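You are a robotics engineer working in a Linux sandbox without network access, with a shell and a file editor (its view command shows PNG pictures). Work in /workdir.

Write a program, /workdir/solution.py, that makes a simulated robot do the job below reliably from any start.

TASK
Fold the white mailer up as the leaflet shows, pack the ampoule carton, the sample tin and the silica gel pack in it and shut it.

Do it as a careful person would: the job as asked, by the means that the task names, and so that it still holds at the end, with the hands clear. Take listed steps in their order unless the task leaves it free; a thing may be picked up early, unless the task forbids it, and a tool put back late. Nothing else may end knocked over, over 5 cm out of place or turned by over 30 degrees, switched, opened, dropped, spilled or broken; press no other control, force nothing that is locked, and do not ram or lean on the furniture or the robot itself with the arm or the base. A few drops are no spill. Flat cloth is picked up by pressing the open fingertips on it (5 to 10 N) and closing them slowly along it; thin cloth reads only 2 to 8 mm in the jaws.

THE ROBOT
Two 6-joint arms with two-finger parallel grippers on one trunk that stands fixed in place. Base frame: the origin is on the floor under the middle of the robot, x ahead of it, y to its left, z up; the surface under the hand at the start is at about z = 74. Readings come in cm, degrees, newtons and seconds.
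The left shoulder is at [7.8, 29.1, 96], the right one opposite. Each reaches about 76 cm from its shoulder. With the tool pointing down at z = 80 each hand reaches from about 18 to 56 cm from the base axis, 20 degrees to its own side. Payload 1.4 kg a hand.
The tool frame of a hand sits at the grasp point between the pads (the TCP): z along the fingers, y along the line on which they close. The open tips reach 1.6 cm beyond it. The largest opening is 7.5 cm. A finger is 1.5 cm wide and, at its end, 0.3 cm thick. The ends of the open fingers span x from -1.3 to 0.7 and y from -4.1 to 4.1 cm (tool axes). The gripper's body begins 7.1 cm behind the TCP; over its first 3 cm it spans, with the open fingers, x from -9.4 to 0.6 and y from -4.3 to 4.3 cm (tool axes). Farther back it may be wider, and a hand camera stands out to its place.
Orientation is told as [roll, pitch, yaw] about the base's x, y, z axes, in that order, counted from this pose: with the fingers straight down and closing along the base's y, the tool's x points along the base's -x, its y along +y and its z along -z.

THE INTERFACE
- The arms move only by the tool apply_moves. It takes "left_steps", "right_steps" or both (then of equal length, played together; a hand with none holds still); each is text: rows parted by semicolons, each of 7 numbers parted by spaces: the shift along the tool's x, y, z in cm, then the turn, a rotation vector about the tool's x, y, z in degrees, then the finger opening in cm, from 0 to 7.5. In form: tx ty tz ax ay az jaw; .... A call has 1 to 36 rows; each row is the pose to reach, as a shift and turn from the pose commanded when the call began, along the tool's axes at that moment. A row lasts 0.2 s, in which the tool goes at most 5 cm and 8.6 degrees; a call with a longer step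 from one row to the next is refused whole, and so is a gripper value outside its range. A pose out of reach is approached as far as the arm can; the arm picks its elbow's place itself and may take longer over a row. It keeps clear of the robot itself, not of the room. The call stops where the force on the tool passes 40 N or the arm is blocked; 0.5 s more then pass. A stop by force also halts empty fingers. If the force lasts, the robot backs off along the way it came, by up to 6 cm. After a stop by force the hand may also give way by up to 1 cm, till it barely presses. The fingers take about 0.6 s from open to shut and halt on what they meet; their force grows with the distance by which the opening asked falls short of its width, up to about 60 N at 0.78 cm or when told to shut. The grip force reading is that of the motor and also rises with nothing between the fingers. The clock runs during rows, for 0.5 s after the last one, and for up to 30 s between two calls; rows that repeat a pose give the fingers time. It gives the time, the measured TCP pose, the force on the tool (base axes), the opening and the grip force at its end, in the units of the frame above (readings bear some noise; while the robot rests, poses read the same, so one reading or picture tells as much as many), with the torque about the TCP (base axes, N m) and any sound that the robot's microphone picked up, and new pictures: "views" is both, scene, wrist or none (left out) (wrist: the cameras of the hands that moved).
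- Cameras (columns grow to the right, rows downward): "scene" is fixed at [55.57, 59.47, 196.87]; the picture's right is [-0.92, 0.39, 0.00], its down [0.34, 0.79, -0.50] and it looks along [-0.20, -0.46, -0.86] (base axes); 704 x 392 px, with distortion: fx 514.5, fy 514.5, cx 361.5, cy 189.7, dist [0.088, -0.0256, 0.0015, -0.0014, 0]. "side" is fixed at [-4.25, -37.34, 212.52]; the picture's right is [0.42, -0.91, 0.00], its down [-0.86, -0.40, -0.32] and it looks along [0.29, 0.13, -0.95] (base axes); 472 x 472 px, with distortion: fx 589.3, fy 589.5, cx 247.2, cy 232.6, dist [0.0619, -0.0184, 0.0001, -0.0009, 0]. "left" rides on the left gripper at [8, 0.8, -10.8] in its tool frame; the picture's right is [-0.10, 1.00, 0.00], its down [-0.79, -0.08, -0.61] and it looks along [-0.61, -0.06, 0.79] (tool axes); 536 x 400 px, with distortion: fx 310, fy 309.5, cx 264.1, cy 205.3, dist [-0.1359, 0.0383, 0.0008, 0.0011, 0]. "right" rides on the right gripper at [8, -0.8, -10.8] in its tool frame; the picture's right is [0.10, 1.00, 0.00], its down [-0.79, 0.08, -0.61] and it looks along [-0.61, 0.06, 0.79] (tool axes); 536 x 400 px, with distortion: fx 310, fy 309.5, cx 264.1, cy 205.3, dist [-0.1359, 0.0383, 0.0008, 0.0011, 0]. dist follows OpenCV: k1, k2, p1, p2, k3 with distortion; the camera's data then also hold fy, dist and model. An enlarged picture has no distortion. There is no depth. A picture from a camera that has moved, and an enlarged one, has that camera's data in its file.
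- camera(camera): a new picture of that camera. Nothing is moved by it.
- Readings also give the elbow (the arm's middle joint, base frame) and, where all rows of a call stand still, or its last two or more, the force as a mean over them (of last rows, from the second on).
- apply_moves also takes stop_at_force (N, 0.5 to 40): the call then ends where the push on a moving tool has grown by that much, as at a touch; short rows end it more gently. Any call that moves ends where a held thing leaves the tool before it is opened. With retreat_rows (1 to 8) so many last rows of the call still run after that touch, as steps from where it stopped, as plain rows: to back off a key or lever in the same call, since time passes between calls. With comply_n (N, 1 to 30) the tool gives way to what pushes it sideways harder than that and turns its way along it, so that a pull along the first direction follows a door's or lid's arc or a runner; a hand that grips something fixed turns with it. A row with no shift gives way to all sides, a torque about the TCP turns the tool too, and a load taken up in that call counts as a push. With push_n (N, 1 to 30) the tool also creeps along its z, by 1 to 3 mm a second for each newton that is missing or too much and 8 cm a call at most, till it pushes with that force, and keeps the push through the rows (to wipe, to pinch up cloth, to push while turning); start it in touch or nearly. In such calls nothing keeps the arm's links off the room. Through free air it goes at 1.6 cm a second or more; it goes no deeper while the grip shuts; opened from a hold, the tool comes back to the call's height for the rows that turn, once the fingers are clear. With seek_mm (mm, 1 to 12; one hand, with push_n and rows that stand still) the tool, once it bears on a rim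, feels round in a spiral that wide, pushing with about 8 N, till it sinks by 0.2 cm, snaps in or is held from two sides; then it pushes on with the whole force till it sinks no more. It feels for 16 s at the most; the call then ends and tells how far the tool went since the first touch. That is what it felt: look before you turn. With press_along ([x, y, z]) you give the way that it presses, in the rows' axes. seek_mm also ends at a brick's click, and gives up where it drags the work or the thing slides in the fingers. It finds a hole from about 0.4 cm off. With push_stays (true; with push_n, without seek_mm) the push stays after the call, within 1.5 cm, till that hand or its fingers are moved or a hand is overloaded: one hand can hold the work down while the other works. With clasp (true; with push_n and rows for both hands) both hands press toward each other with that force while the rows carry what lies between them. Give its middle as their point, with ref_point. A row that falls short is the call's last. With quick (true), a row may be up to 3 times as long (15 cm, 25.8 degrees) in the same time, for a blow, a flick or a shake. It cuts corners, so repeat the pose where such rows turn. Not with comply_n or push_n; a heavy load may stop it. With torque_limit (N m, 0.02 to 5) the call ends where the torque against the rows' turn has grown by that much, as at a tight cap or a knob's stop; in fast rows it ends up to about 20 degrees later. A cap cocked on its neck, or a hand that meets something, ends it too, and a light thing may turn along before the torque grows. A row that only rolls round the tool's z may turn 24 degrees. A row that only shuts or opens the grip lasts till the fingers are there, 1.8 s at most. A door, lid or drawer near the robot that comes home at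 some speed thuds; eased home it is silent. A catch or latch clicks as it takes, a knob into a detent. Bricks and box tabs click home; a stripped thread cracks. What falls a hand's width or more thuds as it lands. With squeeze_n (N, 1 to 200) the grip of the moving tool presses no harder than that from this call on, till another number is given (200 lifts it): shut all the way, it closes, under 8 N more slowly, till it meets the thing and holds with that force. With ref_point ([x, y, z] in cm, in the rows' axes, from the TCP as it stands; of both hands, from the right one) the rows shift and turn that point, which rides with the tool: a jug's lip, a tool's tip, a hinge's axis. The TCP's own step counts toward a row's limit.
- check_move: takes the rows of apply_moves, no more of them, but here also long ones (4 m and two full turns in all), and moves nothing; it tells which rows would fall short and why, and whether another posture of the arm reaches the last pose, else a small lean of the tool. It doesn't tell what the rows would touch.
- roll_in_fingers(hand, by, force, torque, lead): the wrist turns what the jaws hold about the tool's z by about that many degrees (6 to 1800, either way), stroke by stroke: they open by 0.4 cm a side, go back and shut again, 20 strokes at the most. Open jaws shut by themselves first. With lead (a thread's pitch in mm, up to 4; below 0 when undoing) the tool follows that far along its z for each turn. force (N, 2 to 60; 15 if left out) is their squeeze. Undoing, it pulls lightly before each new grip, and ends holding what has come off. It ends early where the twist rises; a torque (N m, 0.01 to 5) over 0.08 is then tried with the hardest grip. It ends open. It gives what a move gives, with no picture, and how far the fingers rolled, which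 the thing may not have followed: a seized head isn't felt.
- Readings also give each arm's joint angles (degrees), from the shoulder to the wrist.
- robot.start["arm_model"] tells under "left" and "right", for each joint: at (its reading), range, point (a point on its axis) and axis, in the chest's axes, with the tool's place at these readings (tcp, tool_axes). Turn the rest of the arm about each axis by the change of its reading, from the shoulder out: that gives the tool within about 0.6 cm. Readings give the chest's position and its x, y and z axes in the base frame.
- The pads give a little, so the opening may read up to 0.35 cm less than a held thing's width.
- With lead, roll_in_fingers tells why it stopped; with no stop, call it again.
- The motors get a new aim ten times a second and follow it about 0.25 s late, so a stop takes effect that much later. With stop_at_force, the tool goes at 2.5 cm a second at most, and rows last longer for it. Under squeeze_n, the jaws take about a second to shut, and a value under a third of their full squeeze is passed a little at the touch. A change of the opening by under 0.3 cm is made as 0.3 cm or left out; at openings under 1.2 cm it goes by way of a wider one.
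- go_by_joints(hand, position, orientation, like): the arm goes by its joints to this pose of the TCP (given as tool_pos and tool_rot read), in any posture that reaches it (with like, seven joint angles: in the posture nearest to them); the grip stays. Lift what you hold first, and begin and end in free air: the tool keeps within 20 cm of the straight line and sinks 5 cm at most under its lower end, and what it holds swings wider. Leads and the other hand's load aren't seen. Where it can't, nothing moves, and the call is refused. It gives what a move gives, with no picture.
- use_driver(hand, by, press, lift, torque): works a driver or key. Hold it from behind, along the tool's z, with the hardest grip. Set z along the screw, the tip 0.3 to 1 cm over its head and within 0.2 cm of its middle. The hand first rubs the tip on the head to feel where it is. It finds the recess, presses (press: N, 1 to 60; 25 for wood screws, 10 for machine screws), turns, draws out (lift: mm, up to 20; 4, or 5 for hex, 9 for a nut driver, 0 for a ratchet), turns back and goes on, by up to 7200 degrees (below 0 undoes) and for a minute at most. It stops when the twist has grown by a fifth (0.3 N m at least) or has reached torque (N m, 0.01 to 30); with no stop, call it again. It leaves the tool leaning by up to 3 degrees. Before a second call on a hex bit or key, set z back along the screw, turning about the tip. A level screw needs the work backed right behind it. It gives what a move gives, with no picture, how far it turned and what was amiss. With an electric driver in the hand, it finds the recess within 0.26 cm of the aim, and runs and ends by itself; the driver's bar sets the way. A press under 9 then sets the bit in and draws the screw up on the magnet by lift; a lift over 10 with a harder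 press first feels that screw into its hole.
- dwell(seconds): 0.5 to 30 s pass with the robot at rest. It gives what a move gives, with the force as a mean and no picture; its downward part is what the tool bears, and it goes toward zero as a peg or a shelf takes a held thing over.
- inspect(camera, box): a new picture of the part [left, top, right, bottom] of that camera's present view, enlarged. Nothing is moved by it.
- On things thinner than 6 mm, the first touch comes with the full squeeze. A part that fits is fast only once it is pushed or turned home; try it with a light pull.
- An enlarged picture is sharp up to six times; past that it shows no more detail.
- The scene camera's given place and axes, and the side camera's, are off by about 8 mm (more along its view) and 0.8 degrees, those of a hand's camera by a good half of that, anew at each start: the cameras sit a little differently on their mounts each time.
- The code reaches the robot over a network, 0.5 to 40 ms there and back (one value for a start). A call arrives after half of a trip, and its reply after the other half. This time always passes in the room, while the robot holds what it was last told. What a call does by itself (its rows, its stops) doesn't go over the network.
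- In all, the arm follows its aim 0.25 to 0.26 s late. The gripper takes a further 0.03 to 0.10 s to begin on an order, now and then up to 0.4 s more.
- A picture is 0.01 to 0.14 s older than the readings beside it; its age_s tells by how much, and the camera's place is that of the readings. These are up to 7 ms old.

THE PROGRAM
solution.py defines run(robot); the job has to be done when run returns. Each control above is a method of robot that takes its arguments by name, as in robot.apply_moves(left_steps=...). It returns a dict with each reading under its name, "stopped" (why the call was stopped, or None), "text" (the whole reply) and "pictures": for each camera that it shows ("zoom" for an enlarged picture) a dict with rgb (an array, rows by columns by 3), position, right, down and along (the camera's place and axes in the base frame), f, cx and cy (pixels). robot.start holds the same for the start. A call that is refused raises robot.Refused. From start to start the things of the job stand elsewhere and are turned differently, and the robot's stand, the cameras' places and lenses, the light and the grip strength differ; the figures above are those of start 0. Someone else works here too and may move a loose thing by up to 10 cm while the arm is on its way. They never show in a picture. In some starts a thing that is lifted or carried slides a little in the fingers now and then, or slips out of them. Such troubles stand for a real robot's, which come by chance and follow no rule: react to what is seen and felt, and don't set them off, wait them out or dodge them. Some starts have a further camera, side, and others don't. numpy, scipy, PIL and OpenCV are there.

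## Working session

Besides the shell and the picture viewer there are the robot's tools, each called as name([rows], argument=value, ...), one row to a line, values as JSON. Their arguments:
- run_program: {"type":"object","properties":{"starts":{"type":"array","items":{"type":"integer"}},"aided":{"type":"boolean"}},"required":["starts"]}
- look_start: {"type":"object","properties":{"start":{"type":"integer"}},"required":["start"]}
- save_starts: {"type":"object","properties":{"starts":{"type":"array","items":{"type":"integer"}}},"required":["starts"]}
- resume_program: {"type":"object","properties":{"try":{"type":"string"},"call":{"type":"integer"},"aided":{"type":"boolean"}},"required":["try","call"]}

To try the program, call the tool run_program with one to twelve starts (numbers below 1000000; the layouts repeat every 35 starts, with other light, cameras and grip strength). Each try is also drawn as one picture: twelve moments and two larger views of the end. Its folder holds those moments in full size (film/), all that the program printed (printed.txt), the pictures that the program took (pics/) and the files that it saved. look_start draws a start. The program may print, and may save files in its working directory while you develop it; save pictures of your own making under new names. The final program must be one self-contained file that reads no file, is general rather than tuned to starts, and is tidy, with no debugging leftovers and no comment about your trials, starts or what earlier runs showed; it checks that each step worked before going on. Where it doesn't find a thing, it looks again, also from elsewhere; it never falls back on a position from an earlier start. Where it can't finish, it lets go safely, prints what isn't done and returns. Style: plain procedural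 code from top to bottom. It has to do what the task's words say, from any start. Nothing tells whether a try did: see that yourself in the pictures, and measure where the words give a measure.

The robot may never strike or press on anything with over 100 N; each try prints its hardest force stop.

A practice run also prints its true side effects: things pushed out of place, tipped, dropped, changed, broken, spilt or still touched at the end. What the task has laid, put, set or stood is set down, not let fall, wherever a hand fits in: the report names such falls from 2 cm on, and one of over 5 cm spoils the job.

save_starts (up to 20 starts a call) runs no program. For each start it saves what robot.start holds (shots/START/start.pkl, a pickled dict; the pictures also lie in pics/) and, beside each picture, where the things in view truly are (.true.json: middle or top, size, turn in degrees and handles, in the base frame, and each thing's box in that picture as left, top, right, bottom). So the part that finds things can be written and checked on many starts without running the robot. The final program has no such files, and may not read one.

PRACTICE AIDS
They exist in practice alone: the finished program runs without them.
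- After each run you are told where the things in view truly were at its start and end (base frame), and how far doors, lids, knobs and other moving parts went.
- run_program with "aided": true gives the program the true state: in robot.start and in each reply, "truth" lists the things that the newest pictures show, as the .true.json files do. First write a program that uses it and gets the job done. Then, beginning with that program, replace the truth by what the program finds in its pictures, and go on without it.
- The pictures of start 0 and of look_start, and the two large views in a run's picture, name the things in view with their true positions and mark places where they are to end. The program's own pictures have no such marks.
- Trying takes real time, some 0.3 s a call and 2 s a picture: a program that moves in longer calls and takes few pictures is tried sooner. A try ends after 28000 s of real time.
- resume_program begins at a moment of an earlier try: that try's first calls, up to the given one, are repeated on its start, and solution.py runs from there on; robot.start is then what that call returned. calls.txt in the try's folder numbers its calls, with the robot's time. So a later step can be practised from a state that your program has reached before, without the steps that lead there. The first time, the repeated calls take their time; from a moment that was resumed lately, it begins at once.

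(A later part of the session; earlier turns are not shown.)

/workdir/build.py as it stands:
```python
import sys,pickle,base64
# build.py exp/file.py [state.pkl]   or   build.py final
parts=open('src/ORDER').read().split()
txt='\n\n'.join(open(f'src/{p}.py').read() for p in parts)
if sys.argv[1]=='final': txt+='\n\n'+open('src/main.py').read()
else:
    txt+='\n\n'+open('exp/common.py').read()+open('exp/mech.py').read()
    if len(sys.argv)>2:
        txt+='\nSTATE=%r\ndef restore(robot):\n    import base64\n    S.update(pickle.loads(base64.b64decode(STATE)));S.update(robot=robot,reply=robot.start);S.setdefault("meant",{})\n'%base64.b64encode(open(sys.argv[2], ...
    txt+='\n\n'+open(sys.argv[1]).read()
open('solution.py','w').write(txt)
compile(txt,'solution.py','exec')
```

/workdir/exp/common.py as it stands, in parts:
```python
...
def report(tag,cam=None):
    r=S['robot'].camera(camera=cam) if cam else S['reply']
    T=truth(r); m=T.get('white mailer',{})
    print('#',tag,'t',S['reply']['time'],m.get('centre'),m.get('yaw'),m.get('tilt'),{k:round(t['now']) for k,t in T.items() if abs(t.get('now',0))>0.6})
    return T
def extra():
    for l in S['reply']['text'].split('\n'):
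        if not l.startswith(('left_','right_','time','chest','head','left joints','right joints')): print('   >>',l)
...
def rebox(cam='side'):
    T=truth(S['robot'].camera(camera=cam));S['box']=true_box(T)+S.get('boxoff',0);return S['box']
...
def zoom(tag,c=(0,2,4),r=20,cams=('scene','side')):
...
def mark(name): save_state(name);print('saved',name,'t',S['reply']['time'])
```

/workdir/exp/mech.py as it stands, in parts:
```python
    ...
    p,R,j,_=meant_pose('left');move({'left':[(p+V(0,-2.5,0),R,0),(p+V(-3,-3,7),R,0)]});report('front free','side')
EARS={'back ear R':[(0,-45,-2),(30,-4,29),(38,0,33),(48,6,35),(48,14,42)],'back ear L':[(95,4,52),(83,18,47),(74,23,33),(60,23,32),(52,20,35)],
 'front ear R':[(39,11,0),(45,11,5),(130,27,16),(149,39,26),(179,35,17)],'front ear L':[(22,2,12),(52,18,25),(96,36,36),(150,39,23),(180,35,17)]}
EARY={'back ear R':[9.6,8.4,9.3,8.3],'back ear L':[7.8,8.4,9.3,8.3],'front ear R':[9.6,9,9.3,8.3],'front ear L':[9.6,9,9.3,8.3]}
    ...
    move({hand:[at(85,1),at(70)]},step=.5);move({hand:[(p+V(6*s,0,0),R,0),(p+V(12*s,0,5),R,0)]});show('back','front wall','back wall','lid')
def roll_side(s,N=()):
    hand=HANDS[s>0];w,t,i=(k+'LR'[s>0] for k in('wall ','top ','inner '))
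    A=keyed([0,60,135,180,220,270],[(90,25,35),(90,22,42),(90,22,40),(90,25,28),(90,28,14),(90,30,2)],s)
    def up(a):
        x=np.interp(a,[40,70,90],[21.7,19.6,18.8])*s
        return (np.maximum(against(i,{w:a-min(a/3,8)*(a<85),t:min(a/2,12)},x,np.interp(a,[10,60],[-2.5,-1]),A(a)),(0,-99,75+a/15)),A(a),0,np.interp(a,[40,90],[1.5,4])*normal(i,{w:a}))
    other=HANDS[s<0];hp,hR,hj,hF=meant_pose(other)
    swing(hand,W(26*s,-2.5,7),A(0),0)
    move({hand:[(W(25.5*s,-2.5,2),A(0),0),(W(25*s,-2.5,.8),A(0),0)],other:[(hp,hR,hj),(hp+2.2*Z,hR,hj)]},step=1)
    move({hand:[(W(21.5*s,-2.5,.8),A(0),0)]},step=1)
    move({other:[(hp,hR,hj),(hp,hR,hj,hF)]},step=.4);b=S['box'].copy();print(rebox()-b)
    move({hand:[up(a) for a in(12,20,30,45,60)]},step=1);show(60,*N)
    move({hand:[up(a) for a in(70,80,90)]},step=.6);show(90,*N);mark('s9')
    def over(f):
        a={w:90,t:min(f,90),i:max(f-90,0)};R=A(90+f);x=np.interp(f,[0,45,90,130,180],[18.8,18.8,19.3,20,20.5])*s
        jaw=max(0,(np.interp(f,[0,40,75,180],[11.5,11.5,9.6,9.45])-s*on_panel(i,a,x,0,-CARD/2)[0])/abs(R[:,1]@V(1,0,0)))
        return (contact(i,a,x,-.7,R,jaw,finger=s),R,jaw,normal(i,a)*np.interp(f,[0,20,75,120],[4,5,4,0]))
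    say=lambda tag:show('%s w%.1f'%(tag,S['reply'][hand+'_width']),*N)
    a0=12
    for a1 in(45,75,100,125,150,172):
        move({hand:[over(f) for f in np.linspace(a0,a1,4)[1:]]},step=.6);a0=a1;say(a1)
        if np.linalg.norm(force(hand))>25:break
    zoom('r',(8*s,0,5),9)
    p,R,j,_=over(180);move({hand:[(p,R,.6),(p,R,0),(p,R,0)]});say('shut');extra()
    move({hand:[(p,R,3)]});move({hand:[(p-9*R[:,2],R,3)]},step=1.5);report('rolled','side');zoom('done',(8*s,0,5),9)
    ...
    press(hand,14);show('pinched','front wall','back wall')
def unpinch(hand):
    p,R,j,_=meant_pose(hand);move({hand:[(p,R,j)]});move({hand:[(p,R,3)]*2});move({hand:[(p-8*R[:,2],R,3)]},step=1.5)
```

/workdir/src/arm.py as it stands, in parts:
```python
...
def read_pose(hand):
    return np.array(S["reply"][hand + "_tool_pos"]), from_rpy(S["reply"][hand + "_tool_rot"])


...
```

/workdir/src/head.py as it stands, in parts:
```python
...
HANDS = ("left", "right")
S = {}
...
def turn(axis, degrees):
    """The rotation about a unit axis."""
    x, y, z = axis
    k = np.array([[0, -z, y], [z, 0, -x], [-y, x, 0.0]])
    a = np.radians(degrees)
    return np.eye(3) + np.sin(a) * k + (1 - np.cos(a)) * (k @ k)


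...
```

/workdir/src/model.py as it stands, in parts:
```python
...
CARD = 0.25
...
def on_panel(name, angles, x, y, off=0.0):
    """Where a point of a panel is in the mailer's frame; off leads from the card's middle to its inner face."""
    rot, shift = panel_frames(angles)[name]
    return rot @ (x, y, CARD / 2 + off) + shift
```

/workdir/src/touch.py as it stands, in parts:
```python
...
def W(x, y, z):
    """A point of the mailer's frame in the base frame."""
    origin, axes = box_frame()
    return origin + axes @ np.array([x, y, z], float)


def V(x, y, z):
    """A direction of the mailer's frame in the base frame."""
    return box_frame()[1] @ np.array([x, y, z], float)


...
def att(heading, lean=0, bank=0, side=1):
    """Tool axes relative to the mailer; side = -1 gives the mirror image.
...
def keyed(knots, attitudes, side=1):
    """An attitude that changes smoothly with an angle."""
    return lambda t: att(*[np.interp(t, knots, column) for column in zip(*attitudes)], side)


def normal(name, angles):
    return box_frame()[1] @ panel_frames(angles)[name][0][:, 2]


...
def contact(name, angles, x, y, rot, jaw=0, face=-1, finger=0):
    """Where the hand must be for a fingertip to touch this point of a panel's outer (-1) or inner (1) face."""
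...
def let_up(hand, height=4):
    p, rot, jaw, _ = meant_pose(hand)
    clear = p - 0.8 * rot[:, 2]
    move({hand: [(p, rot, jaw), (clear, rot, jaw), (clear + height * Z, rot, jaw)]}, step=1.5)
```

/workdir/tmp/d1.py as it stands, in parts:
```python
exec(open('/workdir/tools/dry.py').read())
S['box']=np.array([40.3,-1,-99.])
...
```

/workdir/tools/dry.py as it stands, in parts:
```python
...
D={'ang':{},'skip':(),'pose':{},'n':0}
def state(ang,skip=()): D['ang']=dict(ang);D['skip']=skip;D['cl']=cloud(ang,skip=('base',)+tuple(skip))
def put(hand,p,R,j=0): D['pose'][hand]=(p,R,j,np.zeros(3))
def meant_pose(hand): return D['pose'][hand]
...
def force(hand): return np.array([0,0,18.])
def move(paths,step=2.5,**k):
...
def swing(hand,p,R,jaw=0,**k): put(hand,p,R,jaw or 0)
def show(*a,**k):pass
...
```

resume_program(try="runs/064_start5", call=188, aided=true)

```text
start 5: the program ran to its end; ended at 369 s after 23 calls; force stops 0; side effects: sp box front is still touched; picture: runs/066_start5/film.png
truly, at the start (base frame, cm): white mailer middle [35.9, -1.4, 74.1], turned -77.0 degrees; ampoule carton middle [27.2, 26.9, 74.8], turned 8.0 degrees; white mailer inside top [36.3, -1.3, 74.3], turned -77.0 degrees; sample tin middle [35.2, 38.1, 74.8], turned -43.0 degrees; silica gel pack middle [27.6, -31.3, 74.8], turned 17.0 degrees; white mailer left inner wall middle [31.5, 17.9, 74.1], turned to 0.0 degrees (shut 90.0, open 0.0); white mailer left wall top middle [32.3, 14.4, 74.1], turned to 0.0 degrees (shut 90.0, open 0.0); white mailer front wall middle [27.0, -3.4, 74.1], turned to 0.0 degrees (shut 90.0, open 0.0); white mailer left back ear middle [42.1, 12.0, 74.1], turned to 0.0 degrees (shut 90.0, open 0.0); white mailer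 right front ear middle [29.7, -14.7, 74.1], turned to -0.0 degrees (shut 90.0, open 0.0); white mailer left outer wall middle [33.1, 10.9, 74.1], turned to -0.0 degrees (shut 90.0, open 0.0); white mailer left front ear middle [24.5, 8.0, 74.1], turned to -0.0 degrees (shut 90.0, open 0.0); white mailer right outer wall middle [38.7, -13.6, 74.1], turned to -0.0 degrees (shut 90.0, open 0.0); white mailer left lid wing middle [51.3, 13.0, 74.1], turned to 0.0 degrees (shut 90.0, open 0.0); white mailer right wall top middle [39.5, -17.1, 74.1], turned to 0.0 degrees (shut 90.0, open 0.0); white mailer back wall middle [44.8, 0.7, 74.1], turned to -0.0 degrees (shut 90.0, open 0.0)
truly, at the end (base frame, cm): white mailer middle [39.6, 0.5, 74.2], turned -98.0 degrees; ampoule carton middle [27.2, 26.9, 74.8], turned 8.0 degrees; white mailer inside top [40.0, 0.5, 74.3], turned -98.0 degrees; sample tin middle [35.2, 38.1, 74.8], turned -43.0 degrees; silica gel pack middle [27.6, -31.3, 74.8], turned 17.0 degrees; white mailer left front ear middle [37.8, 10.3, 77.2], turned to 80.4 degrees (shut 90.0, open 0.0); white mailer front wall middle [33.9, 1.4, 77.4], turned to 91.1 degrees (shut 90.0, open 0.0); white mailer right front ear middle [35.0, -8.3, 77.2], turned to 79.6 degrees (shut 90.0, open 0.0); white mailer left back ear middle [44.8, 9.5, 77.6], turned to 75.6 degrees (shut 90.0, open 0.0); white mailer left outer wall middle [41.5, 13.0, 74.2], turned to 0.1 degrees (shut 90.0, open 0.0); white mailer right back ear middle [42.0, -9.5, 77.6], turned to 77.8 degrees (shut 90.0, open 0.0); white mailer back wall middle [45.9, -0.4, 77.4], turned to 82.0 degrees (shut 90.0, open 0.0); white mailer right outer wall middle [37.8, -11.9, 74.4], turned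 to 3.6 degrees (shut 90.0, open 0.0); white mailer left wall top middle [42.0, 16.5, 74.2], turned to 0.0 degrees (shut 90.0, open 0.0); white mailer right wall top middle [37.3, -15.4, 74.8], turned to 29.9 degrees (shut 90.0, open 0.0); white mailer right inner wall middle [36.8, -18.3, 76.8], turned to 1.9 degrees (shut 90.0, open 0.0)
truly, parts that move: white mailer left inner wall turns from 90 (shut) to 0 (open) degrees: 0 at the start, 0 to 0 on the way, -0 at the end; white mailer left wall top turns from 90 (shut) to 0 (open) degrees: 0 at the start, 0 to 0 on the way, 0 at the end; white mailer front wall turns from 90 (shut) to 0 (open) degrees: 0 at the start, 0 to 91.6 on the way, 91.1 at the end; white mailer left back ear turns from 90 (shut) to 0 (open) degrees: 0 at the start, 0 to 75.6 on the way, 75.6 at the end; white mailer right front ear turns from 90 (shut) to 0 (open) degrees: -0 at the start, -0 to 90.4 on the way, 79.6 at the end; white mailer left outer wall turns from 90 (shut) to 0 (open) degrees: -0 at the start, -0 to 0.1 on the way, 0.1 at the end; white mailer left front ear turns from 90 (shut) to 0 (open) degrees: -0 at the start, -0 to 80.4 on the way, 80.4 at the end; white mailer right outer wall turns from 90 (shut) to 0 (open) degrees: -0 at the start, -0 to 20.7 on the way, 3.6 at the end
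[-0.1   1.2   0.92]
   60 l [-4.3 -5.8  3.5] [-3 -1 22] r [15.7 -1.5  9. ] [ 2 -1 -3] 21 55 16 81 78 90 82 | 39.6 0.6 -98.0 
   90 l [-4.3 -5.7  3.5] [-4  0 21] r [ 8.5 -1.3 10.2] [ 2 -1  1] 4 30 2 80 78 91 82 | 39.6 0.6 -98.0 
saved s9 t 356.0
   45 w5.2 l [-4.3 -5.7  3.5] [-4  1 20] r [ 9.4 -1.1  7.4] [ 0 -1  1] 4 30 2 80 78 91 82 | 39.6 0.6 -98.0 
   75 w4.1 l [-4.3 -5.7  3.5] [-3  1 20] r [ 8.2 -1.1  6.5] [-1  1 -1] 4 30 2 81 78 91 82 | 39.6 0.6 -98.0 
   100 w4.1 l [-4.3 -5.7  3.5] [-3  0 20] r [ 7.8 -0.8  5.5] [ 1 -1  0] 4 30 2 84 78 91 82 | 39.6 0.6 -98.0 
   125 w3.8 l [-4.3 -5.7  3.5] [-3  1 20] r [ 7.4 -0.7  4.6] [ 1 -1  0] 4 30 2 90 78 91 82 | 39.6 0.6 -98.0 
   150 w2.8 l [-4.3 -5.7  3.5] [-4  0 20] r [ 7.8 -0.7  3.5] [1 0 0] 4 30 2 90 78 91 82 | 39.6 0.6 -98.0 
   172 w1.5 l [-4.3 -5.7  3.5] [-3  0 21] r [ 8.5 -0.7  2.9] [ 2 -1  0] 4 30 2 89 78 91 82 | 39.6 0.6 -98.0 
   shut w0.2 l [-4.2 -5.7  3.5] [-3 -1 21] r [ 9.1 -0.6  2.7] [-2  0  4] 4 30 2 90 78 91 82 | 39.6 0.5 -98.0 
# rolled t 369.4 [39.6, 0.5, 74.2] -98.0 0 {'left front ear': 80, 'front wall': 91, 'right front ear': 80, 'left back ear': 76, 'right back ear': 78, 'back wall': 82, 'right outer wall': 4, 'right wall top': 30, 'right inner wall': 2}
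saved s10 t 369.4
```

```bash
cd /workdir
python3 - <<'E'
s=open('exp/mech.py').read()
a=s.index('def roll_side');b=s.index('def unpinch(')
new='''def pinching(s,t,jaw=0,up=0):
    R=turn(V(1,0,0),90-t)@att(180,33,0,s);return (W(*on_panel('front',{'front':t},2.5*s,-9.4-up)),R,jaw)
def tilt_front(s,t):
    hand=HANDS[s>0];p,R,j,F=meant_pose(hand);t0=S['front'];S['front']=t
    move({hand:[(p+pinching(s,t)[0]-pinching(s,t0)[0],turn(V(1,0,0),t0-t)@R,0,F)]},step=.3)
def press(hand,newtons):
    p,R,j,push=meant_pose(hand)
    for wanted in(.6*newtons,newtons):
        push=push-(wanted*Z-force(hand))*(.6,.6,1);move({hand:[(p,R,j,push)]},step=.3)
def pinch_front(s,w):
    hand=HANDS[s>0]
    swing(hand,*pinching(s,w,3.5,7));move({hand:[pinching(s,w,3.5)]},step=1.2);move({hand:[pinching(s,w)]*3});print('grip',S['reply'][hand+'_width'])
    S['front']=w
def raise_side(s,N=(),lean=78):
    hand=HANDS[s>0];w,t,i=(k+'LR'[s>0] for k in('wall ','top ','inner '))
    R=att(90,22,42,s);other=HANDS[s<0];hp,hR,hj,hF=meant_pose(other)
    swing(hand,W(26*s,-2,7),R,0)
    move({hand:[(W(25.5*s,-2,2),R,0),(W(25*s,-2,.9),R,0)],other:[(hp,hR,hj),(hp+2*Z,hR,hj)]},step=1);report('lifted','side')
    move({hand:[(W(21.5*s,-2,.9),R,0)]},step=1)
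    move({hand:[(W(21.3*s,-2,2.5),R,0)],other:[(hp,hR,hj,-5*Z)]},step=.4)
    if lean:tilt_front(-s,lean)
    press(other,16);b=S['box'].copy();print(rebox()-b);show('down',*N)
    up=lambda a:(contact(w,{w:a},14.7*s,-2,R),R,0,np.interp(a,[20,40,90],[2,4,4])*normal(w,{w:a}))
    move({hand:[(W(18.5*s,-2,3),R,0),up(24)]},step=.8);show(24,*N)
    move({hand:[up(35),up(45)]},step=.5);show(45,*N)
    move({hand:[up(60),up(75),up(90)]},step=.5);show(90,*N)
def roll_side(s,N=()):
    hand=HANDS[s>0];w,t,i=(k+'LR'[s>0] for k in('wall ','top ','inner '))
    A=keyed([0,45,90,130,180],[(90,22,42),(90,22,40),(90,25,28),(90,28,14),(90,30,4)],s)
    if S['front']!=91: tilt_front(-s,91);show('front',*N)
    def over(f):
        a={w:90,t:min(f,90),i:max(f-90,0)};R=A(f);x=np.interp(f,[0,45,90,130,180],[18.8,18.8,19.3,20,20.5])*s
        jaw=max(0,(np.interp(f,[0,40,75,180],[11.5,11.5,9.6,9.45])-s*on_panel(i,a,x,0,-CARD/2)[0])/abs(R[:,1]@V(1,0,0)))
        return (contact(i,a,x,-.7,R,jaw,finger=s),R,jaw,normal(i,a)*np.interp(f,[0,20,75,120],[4,5,4,0]))
    say=lambda tag:show('%s w%.1f'%(tag,S['reply'][hand+'_width']),*N)
    R=A(0);move({hand:[(contact(i,{w:90,t:10},x*s,-1.3,R),R,0,4*normal(w,{w:90})) for x in(16.6,18.8)]},step=.6);say('slid')
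    a0=12
    for a1 in(45,75,100,125,150,172):
        move({hand:[over(f) for f in np.linspace(a0,a1,4)[1:]]},step=.6);a0=a1;say(a1)
        if np.linalg.norm(force(hand))>25:break
    zoom('r',(8*s,0,5),9)
    p,R,j,_=over(180);move({hand:[(p,R,.6),(p,R,0),(p,R,0)]});say('shut');extra()
    move({hand:[(p,R,3)]});move({hand:[(p-9*R[:,2],R,3)]},step=1.5);report('rolled','side');zoom('done',(8*s,0,5),9)
'''
open('exp/mech.py','w').write(s[:a]+new+s[b:])
E
cat > exp/h7.py <<'E'
@guarded
def run():
    N=('right outer wall','right wall top','right inner wall','right front ear','right back ear','front wall','back wall')
    rebox();swing('right',W(24,0,10),att(80,10,25),0);let_up('left',9)
    pinch_front(-1,84);rebox();mark('s8')
    raise_side(1,N);mark('s9')
    roll_side(1,N);mark('s10')
E
python3 build.py exp/h7.py runs/063_start5/s7.pkl
```

```text
(no output)
```

resume_program(try="runs/063_start5", call=178, aided=true)

```text
start 5: the program ran to its end; ended at 352 s after 22 calls; force stops 1, the hardest at 53 N; side effects: sp box front is still touched; sp box right inner is still touched; picture: runs/067_start5/film.png
truly, at the start (base frame, cm): white mailer middle [35.9, -1.4, 74.1], turned -77.0 degrees; ampoule carton middle [27.2, 26.9, 74.8], turned 8.0 degrees; white mailer inside top [36.3, -1.3, 74.3], turned -77.0 degrees; sample tin middle [35.2, 38.1, 74.8], turned -43.0 degrees; silica gel pack middle [27.6, -31.3, 74.8], turned 17.0 degrees; white mailer left inner wall middle [31.5, 17.9, 74.1], turned to 0.0 degrees (shut 90.0, open 0.0); white mailer left wall top middle [32.3, 14.4, 74.1], turned to 0.0 degrees (shut 90.0, open 0.0); white mailer front wall middle [27.0, -3.4, 74.1], turned to 0.0 degrees (shut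 90.0, open 0.0); white mailer left back ear middle [42.1, 12.0, 74.1], turned to 0.0 degrees (shut 90.0, open 0.0); white mailer right front ear middle [29.7, -14.7, 74.1], turned to -0.0 degrees (shut 90.0, open 0.0); white mailer left outer wall middle [33.1, 10.9, 74.1], turned to -0.0 degrees (shut 90.0, open 0.0); white mailer left front ear middle [24.5, 8.0, 74.1], turned to -0.0 degrees (shut 90.0, open 0.0); white mailer right outer wall middle [38.7, -13.6, 74.1], turned to -0.0 degrees (shut 90.0, open 0.0); white mailer left lid wing middle [51.3, 13.0, 74.1], turned to 0.0 degrees (shut 90.0, open 0.0); white mailer right wall top middle [39.5, -17.1, 74.1], turned to 0.0 degrees (shut 90.0, open 0.0); white mailer back wall middle [44.8, 0.7, 74.1], turned to -0.0 degrees (shut 90.0, open 0.0)
truly, at the end (base frame, cm): white mailer middle [40.4, 2.8, 74.2], turned -95.0 degrees; ampoule carton middle [27.2, 26.9, 74.8], turned 8.0 degrees; white mailer inside top [40.8, 2.7, 74.3], turned -95.0 degrees; sample tin middle [35.2, 38.1, 74.8], turned -43.0 degrees; silica gel pack middle [27.6, -31.3, 74.8], turned 17.0 degrees; white mailer front wall middle [33.9, 3.3, 77.3], turned to 78.5 degrees (shut 90.0, open 0.0); white mailer right inner wall middle [38.8, -16.9, 74.2], turned to 0.6 degrees (shut 90.0, open 0.0); white mailer left front ear middle [37.3, 12.5, 77.7], turned to 80.3 degrees (shut 90.0, open 0.0); white mailer right wall top middle [39.1, -13.4, 74.2], turned to 0.6 degrees (shut 90.0, open 0.0); white mailer right outer wall middle [39.4, -9.8, 74.2], turned to 0.0 degrees (shut 90.0, open 0.0); white mailer left outer wall middle [41.5, 15.3, 74.2], turned to 0.0 degrees (shut 90.0, open 0.0); white mailer left back ear middle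 [45.1, 12.1, 77.6], turned to 75.5 degrees (shut 90.0, open 0.0); white mailer right front ear middle [35.7, -6.4, 77.7], turned to 79.4 degrees (shut 90.0, open 0.0); white mailer back wall middle [46.8, 2.2, 77.4], turned to 81.4 degrees (shut 90.0, open 0.0); white mailer left wall top middle [41.8, 18.9, 74.2], turned to 0.0 degrees (shut 90.0, open 0.0); white mailer right back ear middle [43.5, -7.1, 77.6], turned to 77.7 degrees (shut 90.0, open 0.0)
truly, parts that move: white mailer left inner wall turns from 90 (shut) to 0 (open) degrees: 0 at the start, 0 to 0 on the way, -0 at the end; white mailer left wall top turns from 90 (shut) to 0 (open) degrees: 0 at the start, 0 to 0 on the way, 0 at the end; white mailer front wall turns from 90 (shut) to 0 (open) degrees: 0 at the start, 0 to 85 on the way, 78.5 at the end; white mailer left back ear turns from 90 (shut) to 0 (open) degrees: 0 at the start, 0 to 75.7 on the way, 75.5 at the end; white mailer right front ear turns from 90 (shut) to 0 (open) degrees: -0 at the start, -0 to 79.5 on the way, 79.4 at the end; white mailer left outer wall turns from 90 (shut) to 0 (open) degrees: -0 at the start, -0 to 0.1 on the way, 0 at the end; white mailer left front ear turns from 90 (shut) to 0 (open) degrees: -0 at the start, -0 to 80.4 on the way, 80.3 at the end; white mailer right outer wall turns from 90 (shut) to 0 (open) degrees: -0 at the start, -0 to 5.8 on the way, 0 at the end
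grip 0.22
saved s8 t 339.6
# lifted t 343.0 [39.5, -0.6, 75.1] -100.0 9 {'front wall': 74, 'left front ear': 80, 'left back ear': 76, 'right front ear': 80, 'back wall': 82, 'right back ear': 78}
[-0.1   1.3   1.77]
   down l [-2.6 -6.6  3.2] [-5 -2 17] r [23.1 -2.1  2.1] [ 5  0 -1] 6 5 4 79 78 79 82 | 39.5 0.6 -99.0 
!! stopped in row 11 (right hand): the force on the tool passed its limit at 53 N (the readings are from after the stop); the commanded pose is now the measured one []
[('run', 680), ('run', 840), ('raise_side', 806), ('move', 280), ('send', 247)] stopped
   end l [-4.3 -6.   3.3] [-4 -3 13] r [21.6  0.1  0.3] [ 3 -2  7] | 40.4 2.8 -95.0 
# end t 351.4 [40.4, 2.8, 74.2] -95.0 0 {'front wall': 79, 'left front ear': 80, 'left back ear': 76, 'right front ear': 79, 'back wall': 81, 'right back ear': 78}
```

```bash
cd /workdir; python3 - <<'E'
s=open('exp/mech.py').read()
a=s.index('def raise_side');b=s.index('def roll_side(')
new='''def raise_side(s,N=(),lean=78):
    hand=HANDS[s>0];w,t,i=(k+'LR'[s>0] for k in('wall ','top ','inner '))
    A=keyed([0,45,90],[(90,20,52),(90,20,50),(90,22,42)],s);R=A(0);other=HANDS[s<0];hp,hR,hj,hF=meant_pose(other)
    swing(hand,W(26*s,-3,7),R,0)
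    move({hand:[(W(25.5*s,-3,2),R,0),(W(24.5*s,-3,1),R,0)],other:[(hp,hR,hj),(hp+2.5*Z,hR,hj)]},step=1)
    move({hand:[(W(22*s,-3,1),R,0),(W(21.8*s,-3,2),R,0)]},step=.7);show('under',*N)
    move({hand:[(W(21.6*s,-3,2.6),R,0)],other:[(hp,hR,hj,-5*Z)]},step=.4)
    if lean:tilt_front(-s,lean)
    press(other,16);b=S['box'].copy();print(rebox()-b);show('down',*N)
    up=lambda a:(contact(w,{w:a},14.7*s,-2,A(a)),A(a),0,np.interp(a,[20,40,90],[2,4,4])*normal(w,{w:a}))
    move({hand:[(W(x*s,-2.5,z),R,0) for x,z in((20.8,4.3),(19.5,5.6),(17.5,5.6))]},step=.7);show('arc',*N)
    move({hand:[(W(15.8*s,-2,3.2),R,0),up(26)]},step=.8);show(26,*N)
    move({hand:[up(35),up(45)]},step=.5);show(45,*N)
    move({hand:[up(60),up(75),up(90)]},step=.5);show(90,*N)
'''
open('exp/mech.py','w').write(s[:a]+new+s[b:])
E
cat > tmp/d2.py <<'E'
exec(open('/workdir/tools/dry.py').read())
S['box']=np.array([39.6,-0.7,-100.])
press=lambda *a:None
rebox=lambda:S['box']
ang={'front':85,'back':82,'lid':-33,'wing L':28,'front ear L':80,'front ear R':80,'back ear L':80,'back ear R':80}
for s in(1,-1):
    k='LR'[s>0]
    put(HANDS[s<0],*pinching(-s,84));S['front']=84;put(HANDS[s>0],W(24*s,0,10),att(90,10,20,s))
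    state(ang,('front','wall '+k,'top '+k,'inner '+k,'front ear '+k,'back ear '+k));D['thr']=.8
    raise_side(s);roll_side(s)
E
python3 tmp/d2.py; cat runs/067_start5/calls.txt | sed -n '179,190p'
cat > exp/h7.py <<'E'
@guarded
def run():
    N=('right outer wall','right wall top','right inner wall','right front ear','right back ear','front wall','back wall')
    raise_side(1,N);mark('s9')
    roll_side(1,N);mark('s10')
E
python3 build.py exp/h7.py runs/067_start5/s8.pkl
```

```text
raise_side 799 r /2 0:-2.1(shelf) 1:-1.9(shelf)
raise_side 800 r /2 0:-1.7(shelf) 1:-1.4(shelf)
raise_side 801 r /1 0:-1.3(shelf)
[0. 0. 0.]
raise_side 805 r /3 0:-1.0(shelf) 1:-0.6(shelf) 2:-0.3(shelf)
raise_side 806 r /2 0:0.1(shelf) 1:0.8(shelf)
roll_side 821 r /3 2:0.6(wrists)
roll_side 824 r /3 0:0.4(wrists) 1:0.4(wrists) 2:0.4(wrists)
roll_side 825 r /1 0:0.4(wrists)
roll_side 825 r /1 0:-1.8(shelf)
[0. 0. 0.]
roll_side 821 l /3 2:0.6(wrists)
roll_side 824 l /3 0:0.4(wrists) 1:0.4(wrists) 2:0.4(wrists)
roll_side 825 l /1 0:0.4(wrists)
roll_side 825 l /1 0:0.5(wrists)
179 331.9 s camera
180 333.0 s apply_moves
181 335.6 s apply_moves
182 336.5 s apply_moves
183 338.3 s apply_moves
184 339.6 s apply_moves
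185 339.7 s camera
186 340.9 s apply_moves
187 343.0 s apply_moves
188 343.1 s camera
189 344.4 s apply_moves
190 346.0 s apply_moves
```

```bash
cd /workdir; sed -i 's/A=keyed(\[0,45,90\],\[(90,20,52),(90,20,50),(90,22,42)\],s)/A=keyed([0,45,90],[(90,8,52),(90,14,50),(90,22,42)],s)/; s/att(180,33,0,s);return/att(180,36,0,s);return/' exp/mech.py; python3 tmp/d2.py; sed -i 's/att(180,36,0,s);return/att(180,33,0,s);return/' exp/mech.py; python3 build.py exp/h7.py runs/067_start5/s8.pkl
```

```text
raise_side 799 r /2 0:0.1(shelf) 1:0.2(shelf)
raise_side 800 r /2 0:0.5(shelf) 1:0.8(shelf)
[0. 0. 0.]
roll_side 825 r /1 0:-1.8(shelf)
[0. 0. 0.]
```

resume_program(try="runs/067_start5", call=185, aided=true)

```text
start 5: the program ran to its end; ended at 371 s after 25 calls; force stops 0; side effects: sp box front is still touched; sp box right side is still touched; sp box right inner is still touched; picture: runs/068_start5/film.png
truly, at the start (base frame, cm): white mailer middle [35.9, -1.4, 74.1], turned -77.0 degrees; ampoule carton middle [27.2, 26.9, 74.8], turned 8.0 degrees; white mailer inside top [36.3, -1.3, 74.3], turned -77.0 degrees; sample tin middle [35.2, 38.1, 74.8], turned -43.0 degrees; silica gel pack middle [27.6, -31.3, 74.8], turned 17.0 degrees; white mailer left inner wall middle [31.5, 17.9, 74.1], turned to 0.0 degrees (shut 90.0, open 0.0); white mailer left wall top middle [32.3, 14.4, 74.1], turned to 0.0 degrees (shut 90.0, open 0.0); white mailer front wall middle [27.0, -3.4, 74.1], turned to 0.0 degrees (shut 90.0, open 0.0); white mailer left back ear middle [42.1, 12.0, 74.1], turned to 0.0 degrees (shut 90.0, open 0.0); white mailer right front ear middle [29.7, -14.7, 74.1], turned to -0.0 degrees (shut 90.0, open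 0.0); white mailer left outer wall middle [33.1, 10.9, 74.1], turned to -0.0 degrees (shut 90.0, open 0.0); white mailer left front ear middle [24.5, 8.0, 74.1], turned to -0.0 degrees (shut 90.0, open 0.0); white mailer right outer wall middle [38.7, -13.6, 74.1], turned to -0.0 degrees (shut 90.0, open 0.0); white mailer left lid wing middle [51.3, 13.0, 74.1], turned to 0.0 degrees (shut 90.0, open 0.0); white mailer right wall top middle [39.5, -17.1, 74.1], turned to 0.0 degrees (shut 90.0, open 0.0); white mailer back wall middle [44.8, 0.7, 74.1], turned to -0.0 degrees (shut 90.0, open 0.0)
truly, at the end (base frame, cm): white mailer middle [39.5, 0.5, 74.1], turned -98.0 degrees; ampoule carton middle [27.2, 26.9, 74.8], turned 8.0 degrees; white mailer inside top [39.9, 0.5, 74.3], turned -98.0 degrees; sample tin middle [35.2, 38.1, 74.8], turned -43.0 degrees; silica gel pack middle [27.6, -31.3, 74.8], turned 17.0 degrees; white mailer right inner wall middle [38.4, -7.6, 77.9], turned to 110.1 degrees (shut 90.0, open 0.0); white mailer right outer wall middle [38.2, -8.7, 77.4], turned to 89.5 degrees (shut 90.0, open 0.0); white mailer right front ear middle [35.1, -7.9, 77.2], turned to 89.5 degrees (shut 90.0, open 0.0); white mailer right wall top middle [38.2, -8.5, 80.8], turned to 59.1 degrees (shut 90.0, open 0.0); white mailer front wall middle [33.8, 1.4, 77.4], turned to 91.3 degrees (shut 90.0, open 0.0); white mailer right back ear middle [42.0, -9.0, 77.6], turned to 89.4 degrees (shut 90.0, open 0.0); white mailer left front ear middle [37.7, 10.3, 77.2], turned to 80.3 degrees (shut 90.0, open 0.0); white mailer left back ear middle [44.8, 9.5, 77.6], turned to 75.6 degrees (shut 90.0, open 0.0); white mailer back wall middle [45.9, -0.4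, 77.4], turned to 80.8 degrees (shut 90.0, open 0.0); white mailer left outer wall middle [41.4, 13.0, 74.2], turned to 0.2 degrees (shut 90.0, open 0.0); white mailer right lid wing middle [48.8, -11.6, 84.8], turned to 1.2 degrees (shut 90.0, open 0.0)
truly, parts that move: white mailer left inner wall turns from 90 (shut) to 0 (open) degrees: 0 at the start, 0 to 0 on the way, -0 at the end; white mailer left wall top turns from 90 (shut) to 0 (open) degrees: 0 at the start, 0 to 0 on the way, 0 at the end; white mailer front wall turns from 90 (shut) to 0 (open) degrees: 0 at the start, 0 to 91.7 on the way, 91.3 at the end; white mailer left back ear turns from 90 (shut) to 0 (open) degrees: 0 at the start, 0 to 75.7 on the way, 75.6 at the end; white mailer right front ear turns from 90 (shut) to 0 (open) degrees: -0 at the start, -0 to 90 on the way, 89.5 at the end; white mailer left outer wall turns from 90 (shut) to 0 (open) degrees: -0 at the start, -0 to 0.2 on the way, 0.2 at the end; white mailer left front ear turns from 90 (shut) to 0 (open) degrees: -0 at the start, -0 to 80.4 on the way, 80.3 at the end; white mailer right outer wall turns from 90 (shut) to 0 (open) degrees: -0 at the start, -0 to 90.4 on the way, 89.5 at the end
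   under l [-3.  -6.3  5.9] [-1  1 -1] r [22.1 -2.8  1.8] [ 3  2 -2] 4 2 2 80 78 74 82 | 39.5 0.2 -99.0 10
[-0.2   0.8   1.23]
   down l [-2.7 -6.7  3.1] [-2 -4 23] r [22.5 -3.1  2.2] [ 2  1 -1] 7 6 5 79 78 79 82 | 39.4 0.1 -99.0 
   arc l [-2.7 -6.7  3.1] [-2 -2 22] r [17.5 -2.6  5.5] [ 1  0 -1] 31 11 9 79 78 79 82 | 39.4 0.2 -99.0 
   26 l [-2.9 -6.7  3.1] [-6 -3 24] r [14.  -2.1  2.7] [4 1 3] 34 14 10 79 78 79 81 | 39.5 0.6 -98.0 
   45 l [-2.9 -6.7  3.1] [-5 -3 24] r [13.1 -2.1  4.1] [ 0  0 -3] 48 7 3 79 78 80 81 | 39.5 0.6 -98.0 1
   90 l [-2.9 -6.7  3.1] [-6 -3 24] r [ 9.6 -2.1  5.7] [ 3  0 -2] 88 5 1 89 89 79 79 | 39.5 0.5 -98.0 
saved s9 t 358.7
   front l [-2.9 -5.8  3.3] [-6 -1 19] r [ 9.6 -2.1  5.7] [ 1 -1 -1] 88 5 1 89 89 92 79 | 39.5 0.5 -98.0 
   slid w0.0 l [-2.9 -5.8  3.3] [-4  1 19] r [ 8.9 -1.4 10.1] [ 1  1 -2] 90 6 2 90 90 92 79 | 39.5 0.5 -98.0 
   45 w5.2 l [-2.9 -5.8  3.3] [-5  1 18] r [ 9.1 -0.9  7.8] [2 1 3] 90 27 13 90 91 92 79 | 39.5 0.5 -98.0 
   75 w4.0 l [-2.9 -5.8  3.3] [-4  0 18] r [ 8.  -0.9  6.8] [ 2 -1  3] 90 60 12 90 94 92 80 | 39.5 0.5 -98.0 
   100 w4.3 l [-2.9 -5.8  3.3] [-4  0 19] r [ 7.5 -0.6  5.9] [ 3 -1  4] 90 67 31 90 95 92 80 | 39.5 0.5 -98.0 
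   125 w3.8 l [-2.9 -5.8  3.3] [-4  0 22] r [ 7.4 -0.4  4.7] [ 2 -1  4] 90 67 58 90 95 91 80 | 39.5 0.5 -98.0 
   150 w2.7 l [-2.9 -5.8  3.3] [-4 -1 20] r [ 7.8 -0.2  3.7] [ 2 -2  5] 90 63 89 90 93 91 80 | 39.5 0.5 -98.0 
!! stopped in row 3 (right hand): the held thing left the tool; the commanded pose is now the measured one []
[('run', 680), ('run', 840), ('roll_side', 822), ('move', 280), ('send', 247)] stopped
   end l [-2.7 -5.6  3.5] [-1 -1  5] r [ 8.5 -0.   3.4] [ 1 -2  2] | 39.5 0.5 -98.0 
# end t 370.9 [39.5, 0.5, 74.1] -98.0 0 {'right inner wall': 110, 'right outer wall': 90, 'right front ear': 90, 'right wall top': 59, 'front wall': 91, 'right back ear': 89, 'left front ear': 80, 'left back ear': 76, 'back wall': 81, 'right lid wing': 1}
```

View /workdir/runs/068_start5/z_end.png

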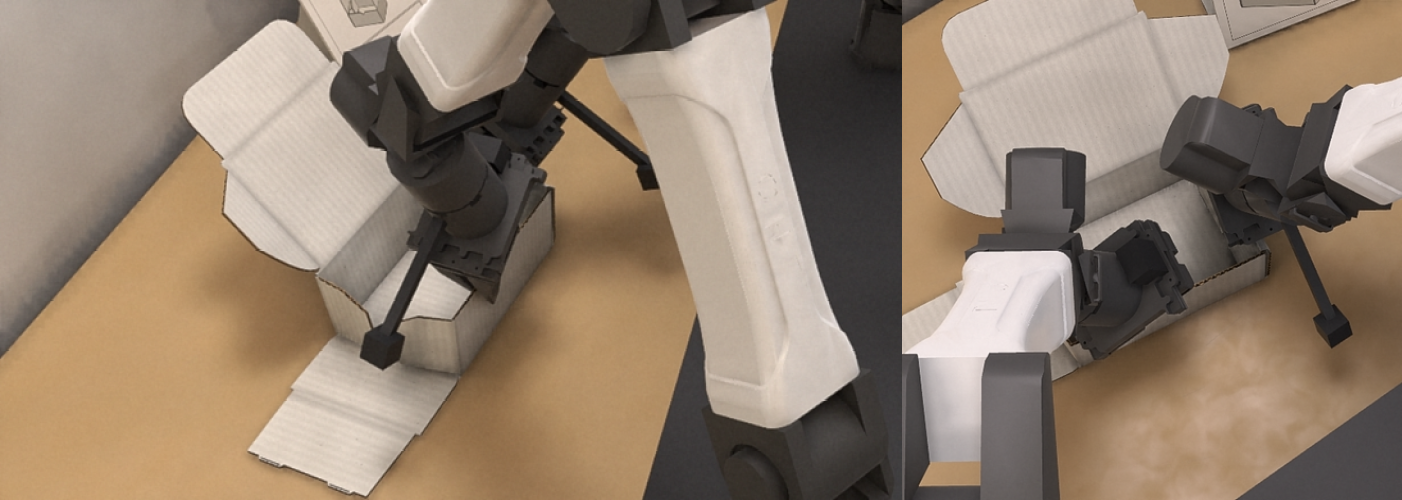

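```bash
cd /workdir; tail -32 runs/068_start5/calls.txt; ls runs/068_start5 runs/068_start5/pics | tail -30
```

```text
179 331.9 s camera
180 333.0 s apply_moves
181 335.6 s apply_moves
182 336.5 s apply_moves
183 338.3 s apply_moves
184 339.6 s apply_moves
185 339.7 s camera
186 341.4 s apply_moves
187 343.8 s apply_moves
188 345.5 s apply_moves
189 347.5 s apply_moves
190 348.4 s apply_moves
191 349.2 s apply_moves
192 350.3 s apply_moves
193 350.4 s camera
194 353.0 s apply_moves
195 354.9 s apply_moves
196 356.3 s apply_moves
197 358.7 s apply_moves
198 360.0 s apply_moves
199 362.2 s apply_moves
200 364.5 s apply_moves
201 365.6 s apply_moves
202 366.8 s apply_moves
203 368.0 s apply_moves
204 369.1 s apply_moves
205 370.9 s apply_moves
206 370.9 s camera
207 371.0 s camera
208 371.0 s inspect
209 371.1 s camera
210 371.1 s inspect
runs/068_start5:
calls.txt
film
film.png
pics
printed.txt
s9.pkl
solution.py
z_end.png

runs/068_start5/pics:
231_side.json
231_side.png
240_side.json
240_side.png
254_side.json
254_side.png
255_scene.json
255_scene.png
256_zoom.json
256_zoom.png
257_side.json
257_side.png
258_zoom.json
258_zoom.png
```

```bash
cd /workdir; cat > exp/h8.py <<'E'
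@guarded
def run():
    N=('right outer wall','right wall top','right inner wall','right front ear','right back ear','front wall','back wall')
    S['strict']=False
    for h in HANDS:S['aim'][h]=read_pose(h)
    S['meant']={};S['jaw']['right']=S['reply']['right_width'];S['front']=91
    print(S['reply']['right_width'],S['reply']['right_finger_force'])
    press('left',16);show('p',*N)
    R=att(90,30,0);p=W(9,0,2.8)
    for j in(1.2,.6,0):
        move({'right':[(p,R,j)]*2},step=.4);show('j%.1f w%.2f f%.0f'%(j,S['reply']['right_width'],S['reply']['right_finger_force']),*N);extra()
    for dz in(-.3,-.6):
        move({'right':[(p+dz*Z,R,0)]*2},step=.2);show('dz',*N);extra()
    move({'right':[(p-.6*Z,R,3)]*2});move({'right':[(p-9*R[:,2],R,3)]},step=1.5);report('rolled','side');zoom('done',(8,0,4),9)
E
python3 build.py exp/h8.py runs/068_start5/s9.pkl
```

```text
(no output)
```

resume_program(try="runs/068_start5", call=206, aided=true)

```text
start 5: the program ran to its end; ended at 382 s after 14 calls; force stops 0; side effects: sp box front is still touched; picture: runs/069_start5/film.png
truly, at the start (base frame, cm): white mailer middle [35.9, -1.4, 74.1], turned -77.0 degrees; ampoule carton middle [27.2, 26.9, 74.8], turned 8.0 degrees; white mailer inside top [36.3, -1.3, 74.3], turned -77.0 degrees; sample tin middle [35.2, 38.1, 74.8], turned -43.0 degrees; silica gel pack middle [27.6, -31.3, 74.8], turned 17.0 degrees; white mailer left inner wall middle [31.5, 17.9, 74.1], turned to 0.0 degrees (shut 90.0, open 0.0); white mailer left wall top middle [32.3, 14.4, 74.1], turned to 0.0 degrees (shut 90.0, open 0.0); white mailer front wall middle [27.0, -3.4, 74.1], turned to 0.0 degrees (shut 90.0, open 0.0); white mailer left back ear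 middle [42.1, 12.0, 74.1], turned to 0.0 degrees (shut 90.0, open 0.0); white mailer right front ear middle [29.7, -14.7, 74.1], turned to -0.0 degrees (shut 90.0, open 0.0); white mailer left outer wall middle [33.1, 10.9, 74.1], turned to -0.0 degrees (shut 90.0, open 0.0); white mailer left front ear middle [24.5, 8.0, 74.1], turned to -0.0 degrees (shut 90.0, open 0.0); white mailer right outer wall middle [38.7, -13.6, 74.1], turned to -0.0 degrees (shut 90.0, open 0.0); white mailer left lid wing middle [51.3, 13.0, 74.1], turned to 0.0 degrees (shut 90.0, open 0.0); white mailer right wall top middle [39.5, -17.1, 74.1], turned to 0.0 degrees (shut 90.0, open 0.0); white mailer back wall middle [44.8, 0.7, 74.1], turned to -0.0 degrees (shut 90.0, open 0.0)
truly, at the end (base frame, cm): white mailer middle [39.4, 0.3, 74.2], turned -99.0 degrees; ampoule carton middle [27.2, 26.9, 74.8], turned 8.0 degrees; white mailer inside top [39.8, 0.2, 74.3], turned -99.0 degrees; sample tin middle [35.2, 38.1, 74.8], turned -43.0 degrees; silica gel pack middle [27.6, -31.3, 74.8], turned 17.0 degrees; white mailer front wall middle [33.6, 1.2, 77.4], turned to 91.6 degrees (shut 90.0, open 0.0); white mailer left front ear middle [37.7, 10.1, 77.2], turned to 80.3 degrees (shut 90.0, open 0.0); white mailer right inner wall middle [37.7, -10.1, 81.2], turned to 70.1 degrees (shut 90.0, open 0.0); white mailer right front ear middle [34.8, -8.2, 77.2], turned to 88.1 degrees (shut 90.0, open 0.0); white mailer right wall top middle [37.2, -13.0, 79.6], turned to 34.6 degrees (shut 90.0, open 0.0); white mailer right outer wall middle [37.6, -10.9, 76.7], turned to 51.3 degrees (shut 90.0, open 0.0); white mailer left back ear middle [44.7, 9.2, 77.6], turned to 75.5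 degrees (shut 90.0, open 0.0); white mailer left outer wall middle [41.4, 12.7, 74.2], turned to 0.2 degrees (shut 90.0, open 0.0); white mailer right back ear middle [41.6, -9.6, 77.6], turned to 80.4 degrees (shut 90.0, open 0.0); white mailer back wall middle [45.6, -0.7, 77.4], turned to 81.8 degrees (shut 90.0, open 0.0); white mailer left wall top middle [41.9, 16.3, 74.2], turned to 0.0 degrees (shut 90.0, open 0.0)
truly, parts that move: white mailer left inner wall turns from 90 (shut) to 0 (open) degrees: 0 at the start, 0 to 0 on the way, 0 at the end; white mailer left wall top turns from 90 (shut) to 0 (open) degrees: 0 at the start, 0 to 0 on the way, 0 at the end; white mailer front wall turns from 90 (shut) to 0 (open) degrees: 0 at the start, 0 to 91.7 on the way, 91.6 at the end; white mailer left back ear turns from 90 (shut) to 0 (open) degrees: 0 at the start, 0 to 75.6 on the way, 75.5 at the end; white mailer right front ear turns from 90 (shut) to 0 (open) degrees: -0 at the start, -0 to 90 on the way, 88.1 at the end; white mailer left outer wall turns from 90 (shut) to 0 (open) degrees: -0 at the start, -0 to 0.2 on the way, 0.2 at the end; white mailer left front ear turns from 90 (shut) to 0 (open) degrees: -0 at the start, -0 to 80.4 on the way, 80.3 at the end; white mailer right outer wall turns from 90 (shut) to 0 (open) degrees: -0 at the start, -0 to 90.4 on the way, 51.3 at the end
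1.55 4.9
   p l [-2.9 -5.7  3.4] [-1 -1 13] r [ 8.5 -0.   3.4] [1 0 1] 90 59 111 90 90 91 81 | 39.5 0.5 -98.0 
!! stopped in row 3 (right hand): the held thing left the tool; the commanded pose is now the measured one []
   j1.2 w1.05 f2 l [-2.8 -5.6  3.5] [-2 -1  5] r [8.6 0.  3. ] [0 0 1] 90 60 118 90 90 91 82 | 39.5 0.5 -98.0 
   >> stopped in row 3 (right hand): the held thing left the tool; the commanded pose is now the measured one
   j0.6 w0.84 f36 l [-2.8 -5.6  3.5] [ 0 -1  2] r [8.8 0.  3. ] [-2  1  7] 90 60 119 90 90 91 82 | 39.5 0.5 -98.0 
   j0.0 w0.84 f37 l [-2.8 -5.6  3.5] [0 0 3] r [8.8 0.  3. ] [-1  1  5] 90 60 119 90 90 91 82 | 39.6 0.5 -98.0 
   dz l [-2.8 -5.6  3.5] [0 1 3] r [8.8 0.  2.9] [ 1 -3 11] 90 60 119 90 90 91 82 | 39.6 0.5 -98.0 
   dz l [-2.8 -5.5  3.5] [ 0 -1  2] r [8.9 0.1 2.9] [ 2 -6 21] 90 60 119 90 90 91 82 | 39.6 0.5 -98.0 
# rolled t 381.7 [39.4, 0.3, 74.2] -99.0 0 {'front wall': 92, 'left front ear': 80, 'right inner wall': 70, 'right front ear': 88, 'right wall top': 35, 'right outer wall': 51, 'left back ear': 76, 'right back ear': 80, 'back wall': 82}
```

```bash
cd /workdir; python3 - <<'E'
s=open('exp/mech.py').read()
s=s.replace("if S['front']!=91: tilt_front(-s,91);show('front',*N)","if S['front']!=86: tilt_front(-s,86);show('front',*N)")
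a=s.index("    a0=12\n");b=s.index('def unpinch(')
new='''    a0=12;S['strict']=False
    for a1 in(45,75,100,125,150,165,174,180):
        move({hand:[over(f) for f in np.linspace(a0,a1,4)[1:]]},step=.6);a0=a1;say(a1);extra()
        if np.linalg.norm(force(hand))>25:break
    zoom('r',(8*s,0,5),9)
'''
s=s[:a]+new+s[b:]
s=s.replace("    p,R,j,_=over(180)","    p,R,j,_=over(180)")
open('exp/mech.py','w').write(s)
E
cat > exp/h7.py <<'E'
@guarded
def run():
    N=('right outer wall','right wall top','right inner wall','right front ear','right back ear','front wall','back wall')
    roll_side(1,N);mark('s10')
E
python3 build.py exp/h7.py runs/068_start5/s9.pkl
```

```text
(no output)
```

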